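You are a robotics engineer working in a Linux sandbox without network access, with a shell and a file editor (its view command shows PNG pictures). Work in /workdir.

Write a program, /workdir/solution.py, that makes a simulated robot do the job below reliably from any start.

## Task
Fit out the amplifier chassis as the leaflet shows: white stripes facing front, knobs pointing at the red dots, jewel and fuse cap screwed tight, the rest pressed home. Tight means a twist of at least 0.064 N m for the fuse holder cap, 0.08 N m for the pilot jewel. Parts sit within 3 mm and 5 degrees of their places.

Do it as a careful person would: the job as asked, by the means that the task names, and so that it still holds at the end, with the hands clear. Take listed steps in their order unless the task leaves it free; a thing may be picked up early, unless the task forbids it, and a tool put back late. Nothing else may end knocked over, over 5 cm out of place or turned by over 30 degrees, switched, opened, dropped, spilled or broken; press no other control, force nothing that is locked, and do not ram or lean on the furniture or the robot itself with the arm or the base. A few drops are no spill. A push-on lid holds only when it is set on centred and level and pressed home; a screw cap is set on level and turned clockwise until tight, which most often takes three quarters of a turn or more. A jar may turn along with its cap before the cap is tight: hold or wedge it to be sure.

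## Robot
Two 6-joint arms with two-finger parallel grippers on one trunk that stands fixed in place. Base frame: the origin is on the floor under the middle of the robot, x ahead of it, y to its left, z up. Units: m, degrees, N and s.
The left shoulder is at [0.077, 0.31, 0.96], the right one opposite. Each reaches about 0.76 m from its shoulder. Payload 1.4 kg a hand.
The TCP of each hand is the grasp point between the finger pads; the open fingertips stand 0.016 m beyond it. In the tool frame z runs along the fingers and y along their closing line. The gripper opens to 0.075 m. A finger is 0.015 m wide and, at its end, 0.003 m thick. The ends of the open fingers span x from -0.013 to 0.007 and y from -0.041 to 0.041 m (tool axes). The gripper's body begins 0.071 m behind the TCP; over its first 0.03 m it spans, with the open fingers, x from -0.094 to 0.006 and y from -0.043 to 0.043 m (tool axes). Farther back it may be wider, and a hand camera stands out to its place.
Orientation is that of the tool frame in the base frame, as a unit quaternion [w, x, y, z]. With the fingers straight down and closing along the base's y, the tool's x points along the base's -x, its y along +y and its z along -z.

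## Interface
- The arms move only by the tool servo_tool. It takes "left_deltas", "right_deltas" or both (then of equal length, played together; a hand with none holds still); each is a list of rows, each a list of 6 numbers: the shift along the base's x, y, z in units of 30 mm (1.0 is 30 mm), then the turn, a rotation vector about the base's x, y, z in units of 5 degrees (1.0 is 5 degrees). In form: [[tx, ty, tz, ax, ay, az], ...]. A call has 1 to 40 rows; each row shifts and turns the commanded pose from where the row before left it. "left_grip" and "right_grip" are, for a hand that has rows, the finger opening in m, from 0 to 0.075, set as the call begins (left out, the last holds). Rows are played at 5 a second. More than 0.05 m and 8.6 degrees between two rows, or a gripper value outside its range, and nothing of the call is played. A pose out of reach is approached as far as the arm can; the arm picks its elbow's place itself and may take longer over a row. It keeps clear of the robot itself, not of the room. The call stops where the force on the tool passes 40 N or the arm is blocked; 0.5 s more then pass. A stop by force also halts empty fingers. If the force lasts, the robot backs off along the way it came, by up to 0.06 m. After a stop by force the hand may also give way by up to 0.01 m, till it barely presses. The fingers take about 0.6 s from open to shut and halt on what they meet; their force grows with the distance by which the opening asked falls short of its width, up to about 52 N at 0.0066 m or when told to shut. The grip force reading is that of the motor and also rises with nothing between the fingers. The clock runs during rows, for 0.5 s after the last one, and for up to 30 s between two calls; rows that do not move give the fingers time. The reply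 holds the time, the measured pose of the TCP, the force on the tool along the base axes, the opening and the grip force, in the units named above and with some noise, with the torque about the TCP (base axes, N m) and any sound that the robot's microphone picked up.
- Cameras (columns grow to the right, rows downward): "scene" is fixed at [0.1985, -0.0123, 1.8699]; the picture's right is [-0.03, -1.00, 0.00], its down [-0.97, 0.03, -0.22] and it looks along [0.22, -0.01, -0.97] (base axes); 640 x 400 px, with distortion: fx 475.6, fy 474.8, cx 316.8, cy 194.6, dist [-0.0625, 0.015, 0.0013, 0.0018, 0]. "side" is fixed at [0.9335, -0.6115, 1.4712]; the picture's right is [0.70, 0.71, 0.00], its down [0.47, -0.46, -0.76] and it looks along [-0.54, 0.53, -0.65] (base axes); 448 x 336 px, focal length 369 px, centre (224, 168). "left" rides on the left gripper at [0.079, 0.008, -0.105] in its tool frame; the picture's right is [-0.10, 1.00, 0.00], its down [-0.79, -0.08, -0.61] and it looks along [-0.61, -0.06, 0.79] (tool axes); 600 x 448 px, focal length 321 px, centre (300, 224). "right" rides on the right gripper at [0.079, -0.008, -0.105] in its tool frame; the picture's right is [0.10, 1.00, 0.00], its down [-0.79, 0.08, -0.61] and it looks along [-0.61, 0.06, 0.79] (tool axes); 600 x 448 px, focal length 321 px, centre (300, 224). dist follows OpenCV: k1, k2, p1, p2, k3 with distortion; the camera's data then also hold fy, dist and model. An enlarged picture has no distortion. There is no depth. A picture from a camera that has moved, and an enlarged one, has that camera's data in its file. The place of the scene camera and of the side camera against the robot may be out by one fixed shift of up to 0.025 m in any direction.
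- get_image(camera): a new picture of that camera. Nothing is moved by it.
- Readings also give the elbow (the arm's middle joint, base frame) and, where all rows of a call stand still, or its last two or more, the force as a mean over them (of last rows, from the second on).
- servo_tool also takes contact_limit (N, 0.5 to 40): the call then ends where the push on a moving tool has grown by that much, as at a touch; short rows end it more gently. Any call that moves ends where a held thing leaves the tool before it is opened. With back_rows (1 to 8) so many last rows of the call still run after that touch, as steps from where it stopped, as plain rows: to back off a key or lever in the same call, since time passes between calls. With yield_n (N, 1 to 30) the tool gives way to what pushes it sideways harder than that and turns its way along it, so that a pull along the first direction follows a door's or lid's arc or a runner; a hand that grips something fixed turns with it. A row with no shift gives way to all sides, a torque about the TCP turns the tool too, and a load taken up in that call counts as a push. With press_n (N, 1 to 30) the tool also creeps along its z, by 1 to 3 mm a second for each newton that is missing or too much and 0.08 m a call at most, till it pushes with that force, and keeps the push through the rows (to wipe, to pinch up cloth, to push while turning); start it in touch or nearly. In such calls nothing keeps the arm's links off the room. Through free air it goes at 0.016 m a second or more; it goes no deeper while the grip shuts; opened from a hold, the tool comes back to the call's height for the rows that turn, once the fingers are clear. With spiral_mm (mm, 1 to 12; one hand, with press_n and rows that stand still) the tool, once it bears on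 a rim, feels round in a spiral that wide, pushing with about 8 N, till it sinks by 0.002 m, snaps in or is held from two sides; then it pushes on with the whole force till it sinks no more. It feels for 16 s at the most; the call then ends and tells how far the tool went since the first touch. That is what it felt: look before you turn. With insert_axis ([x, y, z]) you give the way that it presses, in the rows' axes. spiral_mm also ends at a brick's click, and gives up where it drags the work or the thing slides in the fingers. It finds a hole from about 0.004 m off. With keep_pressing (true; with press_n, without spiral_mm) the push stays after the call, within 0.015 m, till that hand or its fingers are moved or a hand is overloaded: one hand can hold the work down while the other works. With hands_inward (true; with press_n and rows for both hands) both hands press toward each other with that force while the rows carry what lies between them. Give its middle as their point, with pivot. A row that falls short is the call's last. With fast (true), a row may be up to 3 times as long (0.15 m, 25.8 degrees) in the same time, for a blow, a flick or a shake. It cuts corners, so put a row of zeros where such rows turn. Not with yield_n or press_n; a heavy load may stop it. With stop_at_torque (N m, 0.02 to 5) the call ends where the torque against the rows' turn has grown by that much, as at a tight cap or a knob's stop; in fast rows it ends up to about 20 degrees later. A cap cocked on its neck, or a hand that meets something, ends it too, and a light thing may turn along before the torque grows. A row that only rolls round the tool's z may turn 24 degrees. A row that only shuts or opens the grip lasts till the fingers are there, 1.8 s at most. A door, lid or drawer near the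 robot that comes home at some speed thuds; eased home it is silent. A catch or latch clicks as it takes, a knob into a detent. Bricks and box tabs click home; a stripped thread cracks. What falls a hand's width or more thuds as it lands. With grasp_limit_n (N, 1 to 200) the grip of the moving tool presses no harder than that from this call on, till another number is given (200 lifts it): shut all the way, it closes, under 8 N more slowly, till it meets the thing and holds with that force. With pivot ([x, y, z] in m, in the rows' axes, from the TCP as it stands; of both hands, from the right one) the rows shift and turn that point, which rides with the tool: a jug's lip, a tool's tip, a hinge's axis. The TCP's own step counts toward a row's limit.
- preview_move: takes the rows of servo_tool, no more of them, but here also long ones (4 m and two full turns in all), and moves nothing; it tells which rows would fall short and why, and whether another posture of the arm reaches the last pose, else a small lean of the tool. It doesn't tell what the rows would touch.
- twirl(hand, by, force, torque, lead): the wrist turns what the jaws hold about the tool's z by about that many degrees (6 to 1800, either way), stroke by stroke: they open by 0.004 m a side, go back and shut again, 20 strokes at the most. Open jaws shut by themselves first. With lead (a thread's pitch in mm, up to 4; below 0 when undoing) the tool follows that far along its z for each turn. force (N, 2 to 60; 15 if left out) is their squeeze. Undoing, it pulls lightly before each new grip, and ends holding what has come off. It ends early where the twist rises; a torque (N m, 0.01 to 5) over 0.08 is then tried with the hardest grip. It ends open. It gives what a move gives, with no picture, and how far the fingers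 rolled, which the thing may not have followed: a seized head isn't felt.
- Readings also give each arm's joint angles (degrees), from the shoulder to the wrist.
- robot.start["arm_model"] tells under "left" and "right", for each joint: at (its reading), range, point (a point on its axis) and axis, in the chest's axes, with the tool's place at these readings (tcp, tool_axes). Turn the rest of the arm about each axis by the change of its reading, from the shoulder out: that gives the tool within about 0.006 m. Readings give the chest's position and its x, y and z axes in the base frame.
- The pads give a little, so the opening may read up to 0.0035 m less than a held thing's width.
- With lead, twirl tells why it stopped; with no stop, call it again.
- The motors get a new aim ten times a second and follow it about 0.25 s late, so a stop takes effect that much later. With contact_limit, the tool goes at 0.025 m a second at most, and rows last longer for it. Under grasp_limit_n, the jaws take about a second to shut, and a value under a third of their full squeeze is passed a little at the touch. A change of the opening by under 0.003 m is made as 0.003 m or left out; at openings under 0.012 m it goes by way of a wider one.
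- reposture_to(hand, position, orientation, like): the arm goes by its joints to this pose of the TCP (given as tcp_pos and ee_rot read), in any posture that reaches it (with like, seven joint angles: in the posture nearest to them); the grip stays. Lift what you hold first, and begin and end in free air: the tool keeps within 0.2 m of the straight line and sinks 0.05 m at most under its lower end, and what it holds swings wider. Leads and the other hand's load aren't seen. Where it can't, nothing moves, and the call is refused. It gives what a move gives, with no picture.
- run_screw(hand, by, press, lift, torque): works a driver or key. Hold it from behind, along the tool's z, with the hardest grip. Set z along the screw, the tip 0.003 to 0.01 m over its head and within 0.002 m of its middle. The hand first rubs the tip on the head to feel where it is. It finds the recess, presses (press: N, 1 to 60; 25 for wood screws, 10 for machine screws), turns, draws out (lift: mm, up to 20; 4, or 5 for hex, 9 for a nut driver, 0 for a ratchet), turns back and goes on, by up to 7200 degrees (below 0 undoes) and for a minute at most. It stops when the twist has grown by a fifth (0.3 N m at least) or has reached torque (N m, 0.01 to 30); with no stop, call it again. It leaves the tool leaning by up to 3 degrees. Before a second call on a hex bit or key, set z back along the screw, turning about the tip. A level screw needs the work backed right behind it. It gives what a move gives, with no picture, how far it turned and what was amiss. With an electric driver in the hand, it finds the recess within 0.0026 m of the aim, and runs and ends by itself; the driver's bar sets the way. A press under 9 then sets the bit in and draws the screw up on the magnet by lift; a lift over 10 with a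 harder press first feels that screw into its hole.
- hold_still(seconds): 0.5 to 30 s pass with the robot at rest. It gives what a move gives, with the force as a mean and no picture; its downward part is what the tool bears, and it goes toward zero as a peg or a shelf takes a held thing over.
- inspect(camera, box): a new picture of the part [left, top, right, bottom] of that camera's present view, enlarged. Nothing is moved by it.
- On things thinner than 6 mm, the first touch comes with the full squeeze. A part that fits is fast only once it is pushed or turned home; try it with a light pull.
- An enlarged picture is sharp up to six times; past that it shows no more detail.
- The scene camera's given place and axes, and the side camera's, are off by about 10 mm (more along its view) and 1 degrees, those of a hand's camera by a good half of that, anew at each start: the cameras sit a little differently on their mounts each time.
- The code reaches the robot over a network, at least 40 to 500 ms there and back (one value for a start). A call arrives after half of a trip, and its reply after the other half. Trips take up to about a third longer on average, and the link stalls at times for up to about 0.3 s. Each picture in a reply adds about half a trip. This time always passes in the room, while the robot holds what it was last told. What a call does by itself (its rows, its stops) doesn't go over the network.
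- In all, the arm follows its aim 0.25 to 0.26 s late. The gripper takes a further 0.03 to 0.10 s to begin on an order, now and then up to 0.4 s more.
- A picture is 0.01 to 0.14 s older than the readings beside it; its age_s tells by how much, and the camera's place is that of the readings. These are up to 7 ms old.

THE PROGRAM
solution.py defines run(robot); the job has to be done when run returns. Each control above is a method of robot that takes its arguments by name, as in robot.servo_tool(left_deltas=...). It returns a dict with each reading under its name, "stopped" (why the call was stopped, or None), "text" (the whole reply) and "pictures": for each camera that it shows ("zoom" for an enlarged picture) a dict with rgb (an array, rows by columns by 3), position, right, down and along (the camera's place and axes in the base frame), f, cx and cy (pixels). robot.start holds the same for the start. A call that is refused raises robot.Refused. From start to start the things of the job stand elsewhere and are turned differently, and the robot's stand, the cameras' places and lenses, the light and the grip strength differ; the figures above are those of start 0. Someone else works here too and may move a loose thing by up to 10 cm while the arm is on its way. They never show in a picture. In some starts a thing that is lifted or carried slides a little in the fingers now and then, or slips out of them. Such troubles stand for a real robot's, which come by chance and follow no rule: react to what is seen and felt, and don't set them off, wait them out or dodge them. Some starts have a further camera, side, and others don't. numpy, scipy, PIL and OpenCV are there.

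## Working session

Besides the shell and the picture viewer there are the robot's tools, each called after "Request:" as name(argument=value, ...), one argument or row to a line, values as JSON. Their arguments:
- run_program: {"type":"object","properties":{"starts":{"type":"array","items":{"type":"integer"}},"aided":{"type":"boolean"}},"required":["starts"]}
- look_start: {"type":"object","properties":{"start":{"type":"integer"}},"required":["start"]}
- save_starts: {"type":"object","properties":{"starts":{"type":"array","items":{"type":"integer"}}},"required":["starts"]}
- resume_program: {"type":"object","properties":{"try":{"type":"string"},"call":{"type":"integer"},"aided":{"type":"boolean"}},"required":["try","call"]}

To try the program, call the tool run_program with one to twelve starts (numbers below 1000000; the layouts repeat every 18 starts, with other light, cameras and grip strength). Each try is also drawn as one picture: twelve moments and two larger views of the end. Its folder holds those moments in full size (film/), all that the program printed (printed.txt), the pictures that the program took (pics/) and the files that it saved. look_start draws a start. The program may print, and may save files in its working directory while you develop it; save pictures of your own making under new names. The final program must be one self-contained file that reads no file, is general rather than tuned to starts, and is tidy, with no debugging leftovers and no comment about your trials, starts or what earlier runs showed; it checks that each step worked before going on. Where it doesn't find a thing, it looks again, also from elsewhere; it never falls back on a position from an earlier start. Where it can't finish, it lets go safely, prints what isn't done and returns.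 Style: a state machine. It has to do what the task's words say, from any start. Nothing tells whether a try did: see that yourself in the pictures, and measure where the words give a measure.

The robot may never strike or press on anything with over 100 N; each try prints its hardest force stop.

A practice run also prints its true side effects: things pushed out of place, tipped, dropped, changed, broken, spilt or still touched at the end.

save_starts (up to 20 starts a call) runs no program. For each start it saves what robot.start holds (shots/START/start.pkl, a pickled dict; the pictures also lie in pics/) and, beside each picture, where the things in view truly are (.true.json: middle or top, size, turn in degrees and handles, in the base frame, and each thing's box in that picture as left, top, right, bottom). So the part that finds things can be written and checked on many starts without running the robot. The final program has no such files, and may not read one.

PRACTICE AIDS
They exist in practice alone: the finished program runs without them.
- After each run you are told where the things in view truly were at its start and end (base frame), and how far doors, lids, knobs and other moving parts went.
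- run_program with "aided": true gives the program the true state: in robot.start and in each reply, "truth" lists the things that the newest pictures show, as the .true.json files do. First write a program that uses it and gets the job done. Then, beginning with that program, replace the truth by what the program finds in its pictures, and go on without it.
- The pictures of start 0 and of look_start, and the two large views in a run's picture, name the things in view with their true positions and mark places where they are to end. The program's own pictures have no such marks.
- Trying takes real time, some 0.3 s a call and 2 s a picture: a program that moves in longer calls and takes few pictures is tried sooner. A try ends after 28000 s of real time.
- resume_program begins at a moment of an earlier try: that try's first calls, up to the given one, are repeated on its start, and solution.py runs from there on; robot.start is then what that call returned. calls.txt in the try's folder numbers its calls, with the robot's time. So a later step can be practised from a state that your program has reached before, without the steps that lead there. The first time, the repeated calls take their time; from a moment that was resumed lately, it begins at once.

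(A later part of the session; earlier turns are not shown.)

```bash
cd /workdir; cat src/40_parts.py src/55_bench.py
```

```text
# ---------------------------------------------------------------------------------------------
# The parts: what they look like. A part's frame has its origin in the middle of its foot and z
# along its axis; its stripe faces -x, and a knob points along x.
# ---------------------------------------------------------------------------------------------

# Colours against that of the top plate, as logarithms: brightness, red over green and green over
# blue, each with its spread; last, the share of the pixels that show the surroundings instead.
MATERIALS = {
    "table": ((-.27, .15, .25), (.11, .04, .05), 0),
    "shaded table": ((-.55, .19, .32), (.22, .05, .06), 0),
    "tray": ((-.35, -.16, -.16), (.11, .04, .035), .1),
    "shaded tray": ((-.6, -.18, -.16), (.2, .04, .04), 0),
    "plate": ((-.1, 0, .01), (.18, .025, .03), 0),
    "black": ((-1.45, -.02, -.02), (.35, .1, .1), .1),
    "brown": ((-.9, .46, .28), (.35, .11, .13), .1),
    "blue": ((-.9, -.45, -.56), (.3, .14, .15), .1),
    "red": ((-.95, 1.2, -.07), (.3, .35, .07), .1),
    "wine": ((-1.15, .72, -.04), (.35, .2, .07), .1),
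    "white": ((-.03, 0, -.04), (.2, .035, .04), .1),
    "silver": ((-.1, -.01, -.04), (.3, .06, .08), .3),
    "chrome": ((-.7, .06, .05), (.5, .1, .14), .4),
    "anode": ((-.95, .03, .02), (.35, .05, .06), .15),
    "glass": ((-1, .08, .12), (.35, .1, .14), .4),
}
GROUND = {"table": .3, "shaded table": .2, "tray": .2, "shaded tray": .15}
NAMES = list(MATERIALS)
CIRCLE = np.exp(2j * np.pi * np.arange(32) / 32)


def polygon(half, step=3.0):
    """Points round a polygon, as complex numbers, from the corners of its left half."""
    corners = [complex(x, y) for x, y in half] + [complex(x, -y) for x, y in reversed(half)]
    return np.concatenate([np.linspace(a, b, int(np.ceil(abs(b - a) / step)), endpoint=False)
                           for a, b in zip(corners, corners[1:] + corners[:1])])


def loft(*rows, section=CIRCLE, step=3.0):
    """Faces and edges of a body; each row (height, radius, material) in millimetres ends one band.

    A face is its middle, its normal times its area, and its material. An edge is its middle, its
    span, the normals on its two sides, whether it always shows, and its material.
    """
    rings, materials, seams = [(rows[0][0], 0)], [], []
    for z, radius, material in [*rows, (rows[-1][0], 0, rows[-1][2])]:
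        count = int(np.ceil(np.hypot(z - rings[-1][0], radius - rings[-1][1]) / step))
        rings += list(np.linspace(rings[-1], (z, radius), count + 1)[1:])
        materials += [NAMES.index(material.rstrip("|"))] * count
        seams += [material] * count
    heights, radii = np.array(rings).T[..., None]
    here = MM * np.stack(np.broadcast_arrays(radii * section.real, radii * section.imag, heights), -1)
    beside = np.roll(here, -1, 1)
    areas = np.cross(beside[1:] - here[:-1], here[1:] - beside[:-1]) / 2
    normals = unit(areas)
    materials = np.broadcast_to(np.array(materials)[:, None, None], areas.shape[:2] + (1,))
    faces = np.concatenate([(here[1:] + here[:-1] + beside[1:] + beside[:-1]) / 4, areas, materials], -1)
    edges = []
    seams = (np.array(seams[1:]) != np.array(seams[:-1]))[:, None, None]
    for start, end, one, other, seam, material in [
            (here[:-1], here[1:], normals, np.roll(normals, 1, 1), False, materials),
            (here[1:-1], beside[1:-1], normals[1:], normals[:-1], seams, materials[1:])]:
        sharp = seam | ((one * other).sum(-1, keepdims=True) < .8)
        edges.append(np.concatenate([(start + end) / 2, end - start, one, other, sharp, material], -1).reshape(-1, 14))
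    edges = np.vstack(edges)
    return faces.reshape(-1, 7), edges[edges[:, 13] != NAMES.index("anode")]


def disc(z, radius):
    """A thin mica disc in a tube: only its rim shows."""
    return np.zeros((0, 7)), loft((z, radius, "white"), (z + .1, 0, "white"), step=99)[1]


class Kind:
    """A kind of part, in millimetres.

    `bodies` are what it looks like, `bulk` and `opaque` cylinders (foot, top, radius) that it fills and
    that can't be seen through, `mark` its most telling material and where that is, and `holds` the
    heights at which it can be gripped, with its width there.
    """

    def __init__(self, name, bodies, bulk, opaque, mark, holds):
        self.name, self.mark, self.holds = name, mark, MM * np.array(holds)
        self.faces, self.edges = (np.vstack(arrays) for arrays in zip(*bodies))
        self.length, self.radius = MM * bulk[-1][1], MM * max(radius for *_, radius in bulk)
        self.bulk, self.opaque = ([Solid.cylinder(np.eye(4), MM * radius, MM * foot, MM * top) for foot, top, radius in rows]
                                  for rows in (bulk, opaque))
        self.profile = MM * np.array([(z, radius) for foot, top, radius in bulk
                                      for z in np.linspace(foot, top, 2 + int(top - foot) // 4)])

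    def solids(self, pose):
        return [solid.moved(pose) for solid in self.bulk]

    @property
    def balls(self):
        """Balls that fill the part."""
        heights = np.linspace(.6 * self.radius, self.length - .6 * self.radius, 1 + int(self.length / self.radius))
        return np.array([(0, 0, z, 1.15 * self.radius) for z in heights])

    def middle(self, pose):
        return carry(pose, (0, 0, self.length / 2))

    def flipped(self, pose):
        return pose @ shift(z=self.length) @ turn(1, np.pi)


RECTIFIER = Kind("rectifier tube", [
    loft((0, 4.2, "black"), (11, 4.2, "black"), (11, 15.8, "brown"), (33, 15.8, "brown"), (33, 14.3, "brown"),
         (47, 18.4, "glass"), (93, 18.4, "glass"), (102.5, 15, "chrome"), (107.5, 8, "chrome"), (109, 0, "chrome")),
    loft((46, 8, "anode"), (88, 8, "anode")), disc(45, 15.5), disc(89.3, 15.5),
], [(0, 11, 4.2), (11, 43, 16), (43, 99, 18.5), (99, 109, 13)], [(11, 33, 15.8), (46, 88, 7), (93, 102, 15)], ("brown", 22),
    [(22, 31.6), (58, 36.8), (70, 36.8), (83, 36.8)])
POWER = Kind("power tube", [
    loft((0, 4.2, "black"), (11, 4.2, "black"), (11, 15.8, "black"), (33, 15.8, "black"), (33, 14.2, "black"),
         (73.5, 14.2, "glass"), (83.5, 11.5, "chrome"), (88, 6, "chrome"), (89, 0, "chrome")),
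    loft((46, 6.5, "anode"), (69, 6.5, "anode")), disc(45, 12), disc(69.7, 12),
], [(0, 11, 4.2), (11, 33, 16), (33, 80, 14.3), (80, 89, 10)], [(11, 33, 15.8), (46, 69, 6), (73.5, 83, 12)], ("black", 22),
    [(23, 31.6), (48, 28.4), (57, 28.4), (66, 28.4)])
PREAMP = Kind("preamp tube", [
    loft((7, 8.5, "glass"), (9, 10.3, "glass"), (45, 10.3, "glass"), (51, 8, "chrome"), (54.3, 1.5, "chrome"),
         (57, 1.2, "glass")),
    loft((19.5, 4.8, "anode"), (37.5, 4.8, "anode")), disc(18.7, 8.5), disc(38.3, 8.5),
], [(0, 7, 4), (7, 50, 10.4), (50, 57, 4)], [(19.5, 37.5, 4.5), (45, 51, 8.5)], ("anode", 28.5),
    [(20, 20.6), (29, 20.6), (38, 20.6)])
SHIELD = Kind("tube shield", [
    loft((.2, 12, "anode"), (0, 13.4, "silver"), (8, 13.4, "silver"), (11, 13.4, "silver|"), (60.5, 13.4, "silver"),
         (62, 13.2, "silver|"), (62, 5, "silver"), (62, 0, "chrome")),
], [(0, 62, 13.5)], [(0, 62, 13.4)], ("silver", 31), [(12, 26.8), (26, 26.8), (40, 26.8), (52, 26.8)])
CAPACITOR = Kind("can capacitor", [
    loft((0, 4.2, "black"), (10, 4.2, "black"), (10, 17.4, "blue"), (77.8, 17.4, "blue"), (80, 15.7, "blue"),
         (80, 13.5, "blue"), (80, 0, "white")),
], [(0, 10, 4.2), (10, 80, 17.5)], [(10, 79, 17.2)], ("blue", 45), [(36, 34.8), (52, 34.8), (68, 34.8)])
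BULB = Kind("pilot bulb", [
    loft((0, 4.5, "chrome"), (9, 4.5, "chrome"), (9, 6, "white"), (20, 6, "white"), (24, 4.4, "white"), (26, 1.5, "white")),
], [(0, 9, 4.5), (9, 26, 6)], [(9, 22, 5.5)], ("white", 18), [(15, 12), (17.5, 12), (20, 12)])
FUSE = Kind("mains fuse", [
    loft((0, 3.1, "chrome"), (6, 3.1, "chrome"), (26.5, 3.1, "glass"), (32, 3.1, "chrome")),
], [(0, 32, 3.1)], [(26, 32, 3)], ("chrome", 29), [(16, 6.2), (23, 6.2), (26.5, 6.2), (29.5, 6.2)])
CAP = Kind("fuse holder cap", [
    loft((0, 9.7, "black"), (18.7, 9.7, "black"), (20, 8.6, "black")),
], [(0, 20, 9.5)], [(0, 19, 9.3)], ("black", 10), [(10, 19), (14, 19)])
JEWEL = Kind("pilot jewel", [
    loft((.2, 9, "black"), (0, 11.8, "chrome"), (12, 11.8, "chrome"), (12, 10.3, "chrome"), (24, 10.3, "red"),
         (29.5, 7.7, "red"), (31.5, 4, "red"), (32, 0, "red")),
], [(0, 12, 12), (12, 32, 10.3)], [(0, 12, 11.8), (12, 26, 9.5)], ("red", 21), [(8, 23.6), (11, 23.6), (20, 20.6)])
KNOB = Kind("pointer knob", [
    loft((0, 10.5, "wine"), (4, 10.5, "wine"), (4, 7, "wine"), (10.5, 7, "wine")),
    loft((5, 1, "wine"), (17.4, 1, "wine"), section=polygon([(18.7, .8), (0, 5.9), (-13.8, 4.7)])),
    loft((17.6, 1, "white"), (17.7, 1, "white"), section=polygon([(18.7, .85), (1, .85)])),
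], [(0, 6.5, 10.5), (6.5, 18, 7)], [(0, 4, 10.5), (4, 10, 6.5), (10, 17, 4)], ("wine", 11), [(12, 14), (14, 14), (16, 14)])
TRAY_KIND = Kind("tray", [loft((15.9, 1, "tray"), (16, 1, "tray"), section=polygon([(137.5, 92.5), (-137.5, 92.5)], 8), step=.1)],
                 [(0, 16, 1)], [], ("tray", 16), [])

# The heights between which a part's white stripe runs, and the part's radius there.
STRIPES = {RECTIFIER: (15, 30, 15.8), POWER: (15, 30, 15.8), CAPACITOR: (18, 68, 17.4)}
STRIPE_WIDTH = 4 * MM
THREADED = (CAP, JEWEL)
KINDS = {kind.name: kind for kind in (CAPACITOR, RECTIFIER, POWER, SHIELD, JEWEL, KNOB, PREAMP, CAP, BULB, FUSE)}  #DEV


# ---------------------------------------------------------------------------------------------
# The bench: where everything is
# ---------------------------------------------------------------------------------------------

# Where a part's foot is when it stands in a hole of the left or the right tray, in that tray's frame.
TRAY_HOLES = {
    RECTIFIER: [(0, x, y, 5) for x in (94, 14) for y in (-45, 45)],
    POWER: [(0, x, y, 5) for x in (94, 14) for y in (-45, 45)],
    CAPACITOR: [(0, x, y, 6) for x in (94, 14) for y in (-45, 45)],
    PREAMP: [(0, -75.5, y, 10) for y in (-60, 0, 60)],
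    FUSE: [(1, -25.4, 60, 5)],
    BULB: [(1, -25.4, -20, 7)],
}
COUNTS = {CAPACITOR: 1, RECTIFIER: 1, POWER: 2, SHIELD: 3, JEWEL: 1, KNOB: 3, PREAMP: 3, CAP: 1, BULB: 1, FUSE: 1}


@dataclass(eq=False)
class Part:
    """One part, with the close pictures that show it where it is and the tool poses that failed to take it.

    It has no pose while it is carried or lost.
    """
    kind: Kind
    pose: np.ndarray = None
    pictures: list = field(default_factory=list)
    failures: list = field(default_factory=list)

    def moved(self, pose):
        self.pose, self.pictures = pose, []


@dataclass(eq=False)
class Socket:
    """Where a part goes, and how high its foot is as it meets the rim, when it may be let go and when it is home.

    It is `fast` once the part has snapped in or has been screwed tight, and `done` once that has been checked.
    `turned` is how far the part has been screwed in or was last twisted, and `play` how much of a twist gets lost.
    """
    kind: Kind
    x: float
    y: float
    rim: float
    free: float
    home: float
    part: Part = None
    fast: bool = False
    done: bool = False
    turned: float = 0.0
    play: float = 0.0

    def pose(self, height):
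        return shift(self.x, self.y, height)

    def holds(self, pose):
        """Whether a part at that pose is in the socket."""
        return upright(pose) and pose[2, 3] < (self.rim + self.free) / 2 and np.hypot(*pose[:2, 3] - (self.x, self.y)) < 3 * MM

    def take(self, part, pose):
        self.part, self.turned, part.failures = part, 0.0, []
        part.moved(self.pose(self.home + MM) @ turn(2, heading(pose)))


def leaflet():
    """The sockets in the order of the leaflet."""
    steps = [(RECTIFIER, OCTAL_SOCKETS[:1], 12.5, 2, 1), (POWER, OCTAL_SOCKETS[1:3], 12.5, 2, 1),
             (PREAMP, NOVAL_SOCKETS, 9, 3, 2), (SHIELD, NOVAL_SOCKETS, 56, 3, 1),
             (BULB, [PILOT], 10, 2, 1), (FUSE, [FUSE_HOLDER], 10, -4, -12), (CAPACITOR, OCTAL_SOCKETS[3:], 12.5, 2, 1),
             (JEWEL, [PILOT], 10, 7, 4), (CAP, [FUSE_HOLDER], 10, 7, 4), (KNOB, SHAFTS, 13.5, 4, 3)]
    return [Socket(kind, *MM * np.array([*place, *heights])) for kind, places, *heights in steps for place in places]


def plausible(match):
    """Whether a match is good enough to tell that a part is there."""
    return match.share > .3 and match.edges > .08 and match.edges + .3 * match.colours > .2


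def sharp(match):
    """Whether a match is good enough to place a part that is known to be there."""
    return match.share > .15 and match.edges > .11


class Bench:
    def __init__(self):
        self.trays = [shift(-.097, .305 * side, TABLE) for side in SIDES.values()]
        self.parts = [Part(kind) for kind, count in COUNTS.items() for _ in range(count)]
        self.sockets = leaflet()
        self.clutter, self.ghosts = [], []

    def loose(self, kind=None):
        """The parts, or those of one kind, that are in no socket."""
        seated = [socket.part for socket in self.sockets]
        return [part for part in self.parts if part not in seated and kind in (None, part.kind)]

    @property
    def floors(self):
        return [Solid.box((-137.5, -92.5, 0), (137.5, 92.5, 16), tray) for tray in self.trays] + [PLATE]

    def part_solids(self, but=None):
        parts = [part for part in self.parts if part is not but and part.pose is not None]
        return [solid for part in parts for solid in part.kind.solids(part.pose)]

    def solids(self, but=None):
        """Everything but one part."""
        return CHASSIS + self.floors[:2] + self.clutter + self.part_solids(but)

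    def reframe(self, motion):
        """Takes what is not on the chassis over into another frame."""
        self.trays, self.ghosts = [motion @ tray for tray in self.trays], []
        for part in self.loose():
            part.moved(None if part.pose is None else motion @ part.pose)

    def find_trays(self, picture):
        for index, tray in enumerate(self.trays):
            for reach in (1, 10):
                spread = reach * np.diag([.005, .005, 0, 0, 0, .015])[[0, 1, 5]]
                match = fit(TRAY_KIND, tray, spread, [picture], CHASSIS, colour=30, rounds=6)
                if match.edges > .22:
                    self.trays[index] = match.pose
                    break

    def bare(self, picture):
        """A mask of where the picture shows the table, the trays or the top plate, if not a part still sought."""
        view = picture.view
        mask = np.zeros(picture.shown.shape, np.float32)
        view.paint(mask, TABLE_TOP.top(), 1)
        for floor in self.floors:
            view.paint(mask, floor.corners(1.5 * MM), 0)
            view.paint(mask, floor.top(), 1)
        labels = [Solid.box((-137, -52, 16), (-118, 52, 16), tray) for tray in self.trays]
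        sheets = [LEAFLET.moved(shift(y=y)) for y in (-.035, .035)]
        for solid in FITTINGS + sheets + labels + self.part_solids():
            view.paint(mask, solid.corners(MM), 0)
        for *centre, radius in picture.balls:
            if view.depth(centre) > .05:
                cv2.circle(mask, view.project(centre).astype(int), int(1.2 * radius * view.focal / view.depth(centre)), 0, -1)
        return mask * picture.shown

    def find_clutter(self, picture):
        """Notes whatever else lies on the table, such as the plugs of the test leads, as low boxes."""
        mask = ((picture.ground < .2) & (self.bare(picture) > 0)).astype(np.uint8)
        for floor in self.floors:
            picture.view.paint(mask, floor.corners(8 * MM), 0)
        mask = cv2.morphologyEx(mask, cv2.MORPH_OPEN, np.ones((9, 9), np.uint8))
        self.clutter = []
        for outline in cv2.findContours(mask, cv2.RETR_EXTERNAL, cv2.CHAIN_APPROX_SIMPLE)[0]:
            points = picture.view.on_level(outline[:, 0], TABLE + 5 * MM)[:, :2]
            middle, size, angle = cv2.minAreaRect(points.astype(np.float32))
            if min(size) < .02:
                self.clutter.append(Solid(shift(*middle, TABLE) @ turn(2, angle * DEG), np.r_[np.array(size) / 2, 9 * MM]))

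    def search(self, part, picture):
        """The best match in the picture for a part whose pose is not known."""
        kind, solids = part.kind, self.solids()
        options = [fit_resting(kind, guess, [picture], solids, self.floors)
                   for guess in candidates(kind, picture, self.bare(picture), self.floors)]
        holes = [self.trays[tray] @ shift(*MM * np.array(place)) for tray, *place in TRAY_HOLES.get(kind, ())]
        for hole in holes:
            match = judge(kind, hole, [picture], solids, blur=MM)
            if match.share > .3 and match.colours > -.1:
                match = fit(kind, hole, freedom(kind, hole, .5 * MM, 0), [picture], solids, rounds=2)
                if plausible(match):
                    match.score += .03
                    options = [other for other in options if length(other.pose[:2, 3] - hole[:2, 3]) > .015] + [match]
        self.options = options  #DEV
        options = [match for match in options if plausible(match) and not self.refuted(kind, match.pose)]
        return max(options, key=lambda match: match.score, default=None)

    def refuted(self, kind, pose):
        return any(other is kind and length(kind.middle(pose) - kind.middle(ghost)) < kind.radius for other, ghost in self.ghosts)

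    def update(self, picture):
        """Forgets the loose parts that the picture does not show where they were, and seeks all that are lost."""
        for part in self.loose():
            if part.pose is not None:
                match = judge(part.kind, part.pose, [picture], self.solids(part), blur=MM)
                if match.share > .5 and not plausible(match):
                    trace(f"  gone {part.kind.name} e{match.edges:.2f} c{match.colours:.2f} s{match.share:.2f}")  #DEV
                    part.moved(None)
        for part in self.loose():
            if part.pose is None:
                match = self.search(part, picture)
                part.moved(match and match.pose)
                record("search", part.kind, None, match, [picture])  #DEV

    def refit(self, part, pictures):
        """The match of a loose part near its pose, be it in a hole of a tray or resting on something."""
        kind, pose, solids = part.kind, part.pose, self.solids(part)
        if kind in TRAY_HOLES and upright(pose) and lowered(kind, pose, self.floors)[2, 3] > pose[2, 3] + 3 * MM:
            return fit(kind, pose, freedom(kind, pose, 1.5 * MM, 0), pictures, solids)
        return fit_resting(kind, pose, pictures, solids, self.floors)

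    def places(self):
        """A grid of points where a loose part could lie."""
        points = np.stack(np.meshgrid(np.arange(-.26, .16, .02), np.arange(-.56, .57, .02), 0), -1).reshape(-1, 3)
        points[:, 2] = level(points, self.floors) + .012
        points = points[(points[:, 0] < .125) | (np.abs(points[:, 1]) > .2)]
        return points[clearance(np.c_[points, np.zeros(len(points))][:, None], FITTINGS) > 5 * MM]
```

```bash
cd /workdir; grep -n "X 4 2" -A32 runs/029_start26/trace.txt | cut -c1-170; cat runs/029_start26/printed.txt | tail -20 | cut -c1-300
```

```text
183:X 4 2 [0.3 0.2] [-1.   0.3  3.8] [ 0.1  0.3 -1.7] [-0.4 -0.8 -3.6]
184-stuck [-2.3 -1.  -0.8]
185-    approach 13 off [  0.   -1.3 -14.7   0.2   1.2  -0.2]
186-    approach 7 off [-0.3 -1.3 -7.8 -0.1  0.3 -0.2]
187-    approach 4 off [-0.4 -1.2 -4.2 -0.   0.1 -0.2]
188-X 4 3 [0.3 0.2] [ 0.2 -1.  -0.7] [-1.9 -0.8 -1.6] [-4.8 -1.2 -1.1]
189-stuck [-6.4 -1.9  0.1]
190-  held fuse holder cap [-73.3 147.7  18.8] ax [ 0.02 -0.01  1.  ] e0.45 c0.92 s0.89 moved [ 2.2 -0.5 -1.3] 1d ERR [ 0.7 -0.3  1.8] tilt 1/0 yaw -54.0
191-    approach 13 off [ -4.4  -2.1 -15.6   0.4   1.2  -1.1]
192-    approach 7 off [-4.3 -2.  -8.3  0.2  1.1 -0.4]
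193-X 5 0 [0.  0.4] trouble something is in the hand's way
194-stuck [-4.5 -4.3 -1.2]
195-    approach 13 off [ -3.2  -3.3 -15.2   0.3   1.8  -0.6]
196-    approach 7 off [-3.4 -3.1 -8.4  0.   0.5 -0.5]
197-X 5 1 [0.  0.4] trouble something is in the hand's way
198-stuck [-4.2 -3.6 -1.6]
199-    approach 13 off [ -4.8  -3.3 -15.    0.2   1.7  -0.7]
200-    approach 7 off [-4.9 -3.  -8.2  0.   1.1 -0.7]
201-X 5 2 [0.  0.4] trouble something is in the hand's way
202-stuck [-6.7 -5.3 -1. ]
203-    approach 13 off [ -6.2  -3.9 -14.8   0.3   2.1  -1. ]
204-    approach 7 off [-6.  -4.2 -7.9  0.2  1.7 -1.1]
205-X 5 3 [0.  0.4] trouble something is in the hand's way
206-stuck [-7.4 -5.8 -0.6]
207-  held fuse holder cap [-80.2 146.3  19.7] ax [0.   0.01 1.  ] e0.45 c0.82 s0.89 moved [-1.   0.3 -0.2] 8d ERR [0.8 0.3 2.7] tilt 1/0 yaw -57.0
208-    approach 13 off [-11.7  -2.8 -15.1   0.1   2.7  -1.4]
209-    approach 7 off [-11.2  -2.5  -8.8   0.2   2.6  -0.8]
210-X 6 0 [-0.6 -0.1] trouble something is in the hand's way
211-stuck [-13.5  -6.5  -0.8]
212-    approach 13 off [-10.9  -3.8 -14.7   0.6   3.2  -1.3]
213-    approach 7 off [-10.6  -4.2  -8.2   0.3   2.5  -1.3]
214-X 6 1 [-0.6 -0.1] trouble something is in the hand's way
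215-stuck [-12.7  -7.1  -0. ]
The chassis is fitted out.
```

```bash
cd /workdir; cat src/30_room.py src/45_sight.py
```

```text
# ---------------------------------------------------------------------------------------------
# What stands in the arms' way
# ---------------------------------------------------------------------------------------------

TABLE, TRAY = -58 * MM, -42 * MM


@dataclass
class Solid:
    """A box, widened all round its own z by a radius; a cylinder is such a box without width."""
    pose: np.ndarray
    half: np.ndarray
    radius: float = 0.0

    @classmethod
    def box(cls, low, high, pose=np.eye(4)):
        low, high = np.array(low) * MM, np.array(high) * MM
        return cls(pose @ shift(*(low + high) / 2), (high - low) / 2)

    @classmethod
    def cylinder(cls, pose, radius, foot, top):
        return cls(pose @ shift(z=(foot + top) / 2), np.array([0, 0, (top - foot) / 2]), radius)

    def moved(self, motion):
        return Solid(motion @ self.pose, self.half, self.radius)

    def distance(self, points):
        x, y, z = np.moveaxis(np.abs((points - self.pose[:3, 3]) @ self.pose[:3, :3]) - self.half, -1, 0)
        side = np.hypot(np.maximum(x, 0), np.maximum(y, 0)) + np.minimum(np.maximum(x, y), 0) - self.radius
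        return np.hypot(np.maximum(side, 0), np.maximum(z, 0)) + np.minimum(np.maximum(side, z), 0)

    def corners(self, margin=0.0):
        signs = np.array([(x, y, z) for x in (-1, 1) for y in (-1, 1) for z in (-1, 1)])
        rim = (self.radius + margin) * np.c_[np.cos(np.arange(12) * 30 * DEG), np.sin(np.arange(12) * 30 * DEG), np.zeros(12)]
        return carry(self.pose, ((signs * (self.half + (0, 0, margin)))[:, None] + rim).reshape(-1, 3))

    def top(self):
        return carry(self.pose, self.half * [(1, 1, 1), (1, -1, 1), (-1, -1, 1), (-1, 1, 1)])

    def bounds(self):
        axes = np.abs(self.pose[:3, :3])
        reach = axes @ self.half + self.radius * np.hypot(axes[:, 0], axes[:, 1])
        return self.pose[:3, 3] - reach, self.pose[:3, 3] + reach


def clearance(balls, solids, horizon=.02):
    """The least distance, up to the horizon, between each set of balls (x, y, z, radius) and the solids."""
    flat = balls.reshape(-1, 4)
    least = np.full(len(flat), float(horizon))
    if len(flat):
        low, high = (flat[:, :3] - flat[:, 3:] - horizon).T.copy(), (flat[:, :3] + flat[:, 3:] + horizon).T.copy()
        lowest, highest = low.min(1), high.max(1)
        for solid in solids:
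            start, end = solid.bounds()
            if (lowest < end).all() and (highest > start).all():
                near = np.flatnonzero((low[2] < end[2]) & (low[1] < end[1]) & (high[1] > start[1])
                                      & (low[0] < end[0]) & (high[0] > start[0]))
                least[near] = np.minimum(least[near], solid.distance(flat[near, :3]) - flat[near, 3])
    return least.reshape(balls.shape[:-1]).min(-1, initial=horizon)


def carry_balls(poses, balls):
    centres = carry(poses, balls[..., :3])
    return np.concatenate([centres, np.broadcast_to(balls[..., 3:], centres.shape[:-1] + (1,))], -1)


# Balls that fill a finger (y from its pad outwards) and the rest of the hand, in the tool's frame.
FINGER = MM * np.array([(x, radius, z, radius) for z, radius, row in [
    (14.5, 1.5, (5.5, 1, -3.5)), (11, 2, (5, -7)), (7, 2.5, (4.5, -3, -10)), (-1, 3.5, (3.5, -7, -17)),
    (-11, 5, (2, -12, -25)), (-23, 7, (0, -17, -34)), (-38, 11, (-4, -26, -48)), (-55, 14, (-7, -32, -57, -82)),
] for x in row])
BODY = MM * np.array([(x, y, -73, 19) for x in (-9, -34, -59, -83) for y in (-26, 0, 26)] + [
    (-44, 0, -105, 35), (-44, 0, -135, 35), (-44, 0, -166, 44), (5, 0, -122, 15), (30, 0, -125, 15),
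    (56, 0, -128, 15), (88, 0, -128, 26), (80, 0, -112, 21)])
FINGERTIP = 16 * MM


def finger_balls(opening):
    finger = FINGER + np.multiply.outer(opening, [(0, .5, 0, 0)])
    return np.concatenate([finger, finger * (1, -1, 1, 1)], -2)


def arm_balls(base, q):
    """Balls along the upper arm, the forearm and the wrist."""
    _, upper, fore, pitch, *_ = link_frames(q)
    rows = [(upper, (0, .09, .18), .06), (fore, (0, .06, .12, .18), .055), (pitch, (0, .06), .05)]
    return np.concatenate([carry_balls(base @ link, np.array([(0, 0, z, radius) for z in heights]))
                           for link, heights, radius in rows], -2)


# The chassis: where its sockets are, how high they stand and how wide they are.
OCTAL_SOCKETS = [(60, 50), (60, -12), (60, -74), (-12, 125)]
NOVAL_SOCKETS = [(-2, 20), (-2, -43), (-2, -106)]
SHAFTS = [(-62, -12), (-62, -74), (-62, -136)]
PILOT, FUSE_HOLDER = (-62, 75), (-68, 150)
TABLE_TOP = Solid.box((-275, -700, -200), (250, 700, -58))
PLATE = Solid.box((-100, -180, -58), (100, 180, 0))
LEAFLET = Solid.box((0, -215, 0), (100, 215, 400), shift(.128, 0, TABLE) @ turn(1, 15 * DEG))
FITTINGS = [Solid.box((27, 93, 0), (97, 173, 62)), Solid.box((33, -174, 0), (91, -117, 50))] + [
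    Solid.cylinder(shift(x * MM, y * MM), radius * MM, 0, height * MM) for places, radius, height in [
        (OCTAL_SOCKETS, 17, 12.5), (NOVAL_SOCKETS, 11.2, 9), (SHAFTS, 4, 14), ([PILOT], 8, 10), ([FUSE_HOLDER], 7, 10),
    ] for x, y in places]
CHASSIS = [TABLE_TOP, PLATE, LEAFLET] + FITTINGS


# ---------------------------------------------------------------------------------------------
# Finding parts in pictures
# ---------------------------------------------------------------------------------------------

def hidden(points, eye, solids, balls=()):
    """Which of the points the solids or the balls hide from the eye."""
    rays = unit(eye - points)
    probes = points[:, None] + rays[:, None] * 1.5 * MM * 1.18 ** np.arange(30)[:, None]
    blocked = clearance(np.concatenate([probes, 0 * probes[..., :1]], -1), solids, 0) < -.4 * MM
    if len(balls):
        toward = balls[:, :3] - points[:, None]
        ahead = np.clip((toward * rays[:, None]).sum(-1), 0, length(eye - points)[:, None] - .04)
        blocked |= (length(toward - ahead[..., None] * rays[:, None]) < balls[:, 3] + 1.5 * MM).any(1)
    return blocked


class Picture:
    """A view, prepared for matching: its edges, and the odds of each material against the bare ground."""

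    def __init__(self, view, white, balls=()):
        self.view, self.balls, self.maps = view, balls, {}
        self.white = white  #DEV
        self.shown = cv2.erode(view.rgb.any(-1).astype(np.uint8), np.ones((5, 5), np.uint8)).astype(np.float32)
        logs = np.log(cv2.GaussianBlur(view.rgb.astype(np.float32), (0, 0), .8) / np.float32(white) + .05)
        self.colours = logs @ np.float32([[1 / 3, 1, 0], [1 / 3, -1, 1], [1 / 3, 0, -1]])
        slopes = cv2.Sobel(self.colours, -1, 1, 0, scale=1 / 8) + 1j * cv2.Sobel(self.colours, -1, 0, 1, scale=1 / 8)
        doubled = (slopes ** 2).sum(-1)
        doubled *= self.shown / (np.abs(doubled) + np.float32(.03 ** 2))
        self.edges = np.dstack([doubled.real, doubled.imag])
        plate = np.full_like(self.shown, .01)
        view.paint(plate, PLATE.top(), .6)
        self.ground = sum(share * self.density(name) for name, share in GROUND.items()) + plate * self.density("plate") + .05

    def density(self, name):
        mean, spread, _ = map(np.float32, MATERIALS[name])
        return (1 + (((self.colours - mean) / spread) ** 2).sum(-1) / 6) ** -4.5 / np.float32(14 * spread.prod())

    def edge_map(self, blur):
        if blur not in self.maps:
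            sharp = cv2.GaussianBlur(self.edges, (0, 0), blur)
            self.maps[blur] = (sharp - cv2.GaussianBlur(sharp, (0, 0), 2.5 * blur)) * (1 + .6 * blur)
        return self.maps[blur]

    def odds(self, name):
        if name not in self.maps:
            share = MATERIALS[name][2]
            self.maps[name] = np.clip(np.log(share + (1 - share) * self.density(name) / self.ground), -2, 2) * self.shown / 2
        return self.maps[name]

    def read(self, image, points):
        pixels = self.view.project(points).astype(np.float32)
        return cv2.remap(image, pixels, None, cv2.INTER_LINEAR)


class Look:
    """What a picture should show of a part near some pose: stretches of edge and patches of material."""

    def __init__(self, picture, kind, pose, solids=None, patches=150):
        self.picture, view = picture, picture.view
        eye = carry(invert(pose), view.eye)
        self.scale = view.focal / max(view.depth(kind.middle(pose)), .03)

        areas = np.maximum((kind.faces[:, 3:6] * unit(eye - kind.faces[:, :3])).sum(1), 0)
        chosen = np.searchsorted(np.cumsum(areas), (np.arange(patches) + .5) * areas.sum() / patches)
        faces = kind.faces[chosen]
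        rays = unit(eye - kind.edges[:, :3])
        one, other = (kind.edges[:, 6:9] * rays).sum(1) > 0, (kind.edges[:, 9:12] * rays).sum(1) > 0
        edges = kind.edges[(one != other) | (one & (kind.edges[:, 12] > 0))]

        points = np.vstack([faces[:, :3], edges[:, :3]])
        outer = ~hidden(points, eye, kind.opaque)
        placed = carry(pose, points)
        pixels = view.project(placed)
        seen = outer & view.shows(pixels, 2) & (picture.read(picture.shown, placed[None])[0] > .9)
        if solids is not None:
            seen[seen] = ~hidden(placed[seen], view.eye, solids, picture.balls)
        self.share = seen[:patches].sum() / max(outer[:patches].sum(), 1)
        self.faces, self.patch = faces[seen[:patches]], areas.sum() / patches
        edges = edges[seen[patches:]]
        spans = (view.project(carry(pose, edges[:, :3] + edges[:, 3:6])) - pixels[patches:][seen[patches:]]) @ (1, 1j)
        weights = -spans ** 2 / np.maximum(np.abs(spans), 1e-6) / self.scale
        self.points, self.weights = edges[:, :3], np.c_[weights.real, weights.imag]
        self.span, self.area = np.abs(weights).sum(), len(self.faces) * self.patch

    def edge_support(self, poses, blur):
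        """The length of the part's edges that the picture bears out, at each of these poses."""
        if not len(self.points):
            return np.zeros(len(poses))
        image = self.picture.edge_map(2 ** int(np.clip(np.log2(blur * self.scale) + .5, 0, 3)))
        return np.einsum("nmk,mk->n", self.picture.read(image, carry(poses, self.points)), self.weights)

    def colour_support(self, poses):
        """The area of the part that has the right colours, less that which has wrong ones."""
        support = np.zeros(len(poses))
        for material in np.unique(self.faces[:, 6]):
            points = carry(poses, self.faces[self.faces[:, 6] == material, :3])
            support += self.picture.read(self.picture.odds(NAMES[int(material)]), points).sum(1)
        return support * self.patch


@dataclass
class Match:
    """A fitted pose, with how well edges and colours agree (up to about 1) and how much was in sight."""
    pose: np.ndarray
    score: float
    edges: float
    colours: float
    share: float


def fit(kind, guess, spread, pictures, solids=(), rest=None, colour=100.0, rounds=4):
    """The pose near the guess that suits the pictures best.

    Each row of `spread` is a shift and a turn about the part's middle by which the guess may be off.
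    `rest`, if given, lowers poses onto what lies under them.
    """
    random = np.random.default_rng(0)
    spread, middle = np.asarray(spread, float), shift(z=kind.length / 2)
    mean, root = np.zeros(len(spread)), np.eye(len(spread))

    def poses(draws):
        moved = advance(guess @ middle, draws @ spread) @ invert(middle)
        return rest(moved) if rest else moved

    for stage in range(rounds):
        looks = [Look(picture, kind, poses(mean[None])[0], solids) for picture in pictures]
        for _ in range(3):
            draws = mean + np.vstack([0 * mean, random.normal(size=(150 if stage else 600, len(mean))) @ root])
            tried = poses(draws)
            blur = .3 * np.sqrt(carry(tried, [(0, 0, 0), (0, 0, kind.length)])[..., :2].var(0).sum() / 4)
            scores = sum(look.edge_support(tried, blur) + colour * look.colour_support(tried) for look in looks)
            scores -= 2 * MM * (draws ** 2).sum(1) + (2.5 * kind.middle(tried)[:, 2] if rest else 0)
            best = draws[np.argsort(-scores)[:20]]
            mean = best[:3].mean(0)
            root = np.linalg.cholesky(.8 * (best - mean).T @ (best - mean) / len(best) + .2 * root.T @ root).T
    return judge(kind, poses(mean[None])[0], pictures, solids, colour)


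def judge(kind, pose, pictures, solids=(), colour=100.0, blur=.3 * MM):
    looks = [Look(picture, kind, pose, solids) for picture in pictures]
    edges = sum(look.edge_support(pose[None], blur)[0] for look in looks)
    colours = sum(look.colour_support(pose[None])[0] for look in looks)
    return Match(pose, edges + colour * colours, edges / max(sum(look.span for look in looks), 1e-6),
                 colours / max(sum(look.area for look in looks), 1e-9), max(look.share for look in looks))


def upright(pose):
    return abs(pose[2, 2]) > .9


def level(points, floors):
    """The height of what lies under each point: the table or one of these boxes."""
    heights = np.full(points.shape[:-1], TABLE)
    for floor in floors:
        over = (np.abs((points - floor.pose[:3, 3]) @ floor.pose[:3, :2]) < floor.half[:2] - 1.5 * MM).all(-1)
        heights[over] = np.maximum(heights[over], floor.pose[2, 3] + floor.half[2])
    return heights


def lowered(kind, poses, floors):
    """The poses, lowered or raised till the part touches what lies under it."""
    axis = poses[..., None, None, :3, 2]
    across = unit(np.cross(axis, (1e-6, 0, 1)))
    angles = np.array([-50, -25, 0, 25, 50])[:, None] * DEG
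    under = np.cos(angles) * np.cross(axis, across) + np.sin(angles) * across
    points = poses[..., None, None, :3, 3] + axis * kind.profile[:, None, :1] + under * kind.profile[:, None, 1:]
    return shift(z=(level(points, floors) - points[..., 2]).max((-1, -2))) @ poses


def freedom(kind, pose, distance, angle):
    """The ways in which a resting part may be off a pose, for `fit`."""
    rows = [(distance, 0, 0, 0, 0, 0), (0, distance, 0, 0, 0, 0)]
    if not upright(pose):
        rows.append((0, 0, 0, *unit(np.cross(pose[:3, 2], UP)) * angle * (1.3 if kind is SHIELD else .2)))
    if not upright(pose) or kind is KNOB:
        rows.append((0, 0, 0, 0, 0, angle))
    return rows


def rough_scores(kind, poses, picture, bare):
    """Colour support of many poses at once, where the mask `bare` is set, regardless of what hides what."""
    areas = length(kind.faces[:, 3:6])
    faces = kind.faces[np.searchsorted(np.cumsum(areas), (np.arange(144) + .5) * areas.sum() / 144)]
    rays = unit(carry(invert(poses), picture.view.eye))
    scores = np.zeros(len(poses))
    for material in np.unique(faces[:, 6]):
        own = faces[faces[:, 6] == material]
        odds = picture.read(cv2.blur(picture.odds(NAMES[int(material)]) * bare, (3, 3)), carry(poses, own[:, :3]))
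        scores += (odds * np.maximum(rays @ unit(own[:, 3:6]).T, 0)).sum(1)
    return scores


def candidates(kind, picture, bare, floors):
    """Resting poses of a part that the picture suggests, the likeliest first."""
    view, (material, height) = picture.view, kind.mark
    scale = view.focal / view.depth(view.on_level(view.size / 2, TABLE))
    marks = cv2.GaussianBlur(np.maximum(picture.odds(material), 0) * bare, (0, 0), .5 * kind.radius * scale)
    step = max(1, round(.3 * kind.radius * scale))
    coarse = marks[::step, ::step]
    order = np.argsort(-coarse.ravel())[:400]
    pixels = step * np.c_[order % coarse.shape[1], order // coarse.shape[1]][coarse.ravel()[order] > .08]
    if not len(pixels):
        return []
    yaws = turn(2, np.arange(0, 360, 15) * DEG)
    stances = [*(yaws if kind is KNOB else yaws[:1]), *(yaws @ turn(1, 90 * DEG) if kind is not KNOB else ())]
    poses = []
    for stance in stances:
        rise = max(stance[2, 2] * height * MM, kind.radius)
        ground = level(view.on_level(pixels, TRAY + rise), floors)
        spots = view.on_level(pixels, ground[:, None] + rise)
        poses.append(shift(*spots.T) @ stance @ shift(z=-height * MM))
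    poses = np.concatenate(poses)
    poses = poses[np.argsort(-rough_scores(kind, poses, picture, bare))[:2000]]
    middles, chosen = kind.middle(poses), []
    while len(poses) and len(chosen) < 4:
        chosen.append(poses[0])
        others = (length(middles - middles[0]) > kind.length / 2) | (np.abs(poses[:, :3, 2] @ poses[0, :3, 2]) < .7)
        poses, middles = poses[others], middles[others]
    return chosen


def fit_resting(kind, guess, pictures, solids, floors, distance=4 * MM, angle=10 * DEG):
    """Fits a part that stands or lies on something, trying it also the other ways round."""
    def rest(poses):
        return lowered(kind, poses, floors)

    match = fit(kind, guess, freedom(kind, guess, distance, angle), pictures, solids, rest)
    if kind is KNOB:
        turned = match.pose @ turn(2, np.arange(20, 350, 20) * DEG)
        turned = max(turned, key=lambda pose: judge(kind, pose, pictures, solids, blur=MM).score)
    elif kind is SHIELD or (kind in (PREAMP, FUSE, CAP) and not upright(guess)):
        turned = kind.flipped(match.pose)
    else:
        return match
    other = fit(kind, turned, freedom(kind, turned, 4 * MM, angle), pictures, solids, rest)
    return max(match, other, key=lambda found: found.score)


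def stripe_turn(kind, pose, picture, solids):
    """The turn about its axis that a part has beyond its pose, going by its white stripe; None if that does not show."""
    foot, top, radius = MM * np.array(STRIPES[kind])
    eye, step = carry(invert(pose), picture.view.eye), .5 * DEG
    angles = np.arctan2(eye[1], eye[0]) + np.arange(-160, 161) * step
    heights = np.linspace(foot, top, 15)[:, None]
    points = carry(pose, np.stack(np.broadcast_arrays(radius * np.cos(angles), radius * np.sin(angles), heights), -1))
    whiteness = np.median(np.log(picture.read(picture.view.rgb, points).min(-1) + 8.0), 0)
    rise, width = whiteness[10:] - whiteness[:-10], round(STRIPE_WIDTH / radius / step)
    response = np.minimum(rise[:-width], -rise[width:])
    response[hidden(points[7], picture.view.eye, solids, picture.balls)[5 + width // 2:][:len(response)]] = 0
    places = np.arange(len(response))
    weights = np.maximum(response - .5 * response.max(), 0) * (np.abs(places - np.argmax(response)) < 12)
    trace(f"  stripe {response.max():.2f} at {(np.argmax(response) + 5 + width / 2 - 160) / 2:.1f}")  #DEV
    if response.max() < .4:
        return None
    return wrap(angles[0] + (np.average(places, weights=weights) + 5 + width / 2) * step - np.pi)
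```

```bash
cd /workdir; cat dev/log.py; cat dev/build.py; cat dev/tr.sh; cat dev/ed.py
```

```text
import pickle, time, os, re
np.set_printoptions(precision=4,suppress=True,linewidth=170)
_T=open('trace.txt','w'); _R=open('records.pkl','wb'); ROBOT=None
def trace(*a):
    print(*a,file=_T,flush=True)
class Logged:
    def __init__(s,r): s._r=r; s.start=r.start; s.Refused=r.Refused; s.n=0; s.t=0; s.truth=r.start.get('truth'); s.known={}; s.job=None
    def __getattr__(s,name):
        def f(**k):
            r=getattr(s._r,name)(**k); s.n+=1; s.t=r.get('t',s.t)
            if name=='inspect':
                s.truth=r.get('truth'); s.known[id(r['pictures']['zoom']['rgb'])]=s.n
            if 'heard' in r['text']: trace('   >>> #',s.n,[l for l in r['text'].splitlines() if 'heard' in l])
            return r
        return f
def truths():
    yc=round(-ROBOT.job.arms[0].model.base[1,3]/.05+6)*.05
    return [dict(t,p=np.array(t['centre'])-(.585,yc,.798)) for t in ROBOT.truth or []]
def record(name,kind,guess,match,pictures,**more):
    near=None; text=f'  {name} {kind.name}'
    if match:
        m=kind.middle(match.pose); text+=f' {(m/MM).round(1)} ax {match.pose[:3,2].round(2)} e{match.edges:.2f} c{match.colours:.2f} s{match.share:.2f}'
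        if guess is not None: text+=f' moved {((m-kind.middle(guess))/MM).round(1)} {length(gap(guess,match.pose)[3:])/DEG:.0f}d'
        ts=[t for t in truths() if t['name']==kind.name]
        if ts:
            near=min(ts,key=lambda t:length(t['p']-m)); text+=f' ERR {((m-near["p"])/MM).round(1)} tilt {np.degrees(np.arccos(match.pose[2,2])):.0f}/{near["tilt"]} yaw {near["yaw"]}'
    else: text+=' none'
    trace(text)
    pics=[]
    for p in pictures:
        if not hasattr(p,'tag'):
            p.tag=ROBOT.known.get(id(p.view.rgb)) if p.view.rgb.shape[1]<=640 else None
            if p.tag is None: p.tag=f'map{ROBOT.n}.jpg'; cv2.imwrite(p.tag,p.view.rgb[...,::-1],[1,92])
        pics.append(dict(tag=p.tag,focal=p.view.focal,centre=p.view.centre,pose=p.view.pose,white=p.white,balls=p.balls))
    if 'solids' in more: more['solids']=[(s.pose,s.half,s.radius) for s in more['solids']]
    pickle.dump(dict(name=name,kind=kind.name,n=ROBOT.n,guess=guess,match=match and vars(match),pics=pics,truth=near,truths=truths(),**more),_R); _R.flush()
START=int(re.findall(r'start(\d+)',os.getcwd())[-1])
def run(robot):
    global ROBOT
    ROBOT=Logged(robot); job=ROBOT.job=Job(ROBOT)
    only=ONLY.get(START)
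    if only is not None: job.bench.sockets=[job.bench.sockets[i] for i in only]
    try: job.run()
    except Exception:
        import traceback; trace(traceback.format_exc()); print(traceback.format_exc()[-400:])
    trace('END',ROBOT.n,ROBOT.t,'cpu',round(time.process_time()))
ONLY={}
"""build.py [main.py] : concatenates src/ (+ dev logging unless 'final') into solution.py and dev/sol.py"""
import sys,glob,base64,zlib,textwrap,re,numpy as np
def source():
    s=''.join(open(f).read() for f in sorted(glob.glob('/workdir/src/*.py')))
    ink=np.load('/workdir/dev/ink_b.npy')>.45
    b=base64.b64encode(zlib.compress(np.packbits(ink).tobytes(),9)).decode()
    s=s.replace('@@LETTERING@@','\n'.join(textwrap.wrap(b,116)))
    for m in set(re.findall(r'@@(\w+)@@',s)): s=s.replace(f'@@{m}@@',open(f'/workdir/dev/{m}.txt').read().strip())
    return s
if __name__=='__main__':
    s=source(); open('/workdir/dev/sol.py','w').write(s)
    if sys.argv[1:]==['final']:
        s=''.join(l for l in s.splitlines(True) if '#DEV' not in l)
        s=re.sub(r'\n{4,}','\n\n\n',s); open('/workdir/solution.py','w').write(s.rstrip()+'\n')
    elif sys.argv[1:]:
        for f in sys.argv[1:]: s+='\n'+open('/workdir/dev/'+f).read()
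        open('/workdir/solution.py','w').write(s)
    print(len(s.splitlines()),'lines')
#!/bin/bash
# tr.sh run [from-pattern] : compact trace
grep -v "^  search\|  approach\|^  cal \|^  refit\|^  bearings" /workdir/runs/$1/trace.txt | sed -E 's/ +/ /g; s/\[ /[/g; s/ \]/]/g; s/ (tube|shield|holder|pointer|pilot|mains|can) / /g; s/ ax \[[^]]*\]//; s/ shove ([0-9]+) lean.*give/ shove \1/' | cut -c1-150
def edit(p,*pairs):
    p='/workdir/'+p; s=open(p).read()
    for a,b in pairs:
        assert s.count(a)==1,(p,a,s.count(a)); s=s.replace(a,b)
    open(p,'w').write(s)
def between(p,a,b,new):
    p='/workdir/'+p; s=open(p).read(); i=s.index(a); j=s.index(b,i+1) if b else len(s); open(p,'w').write(s[:i]+new+s[j:])
```

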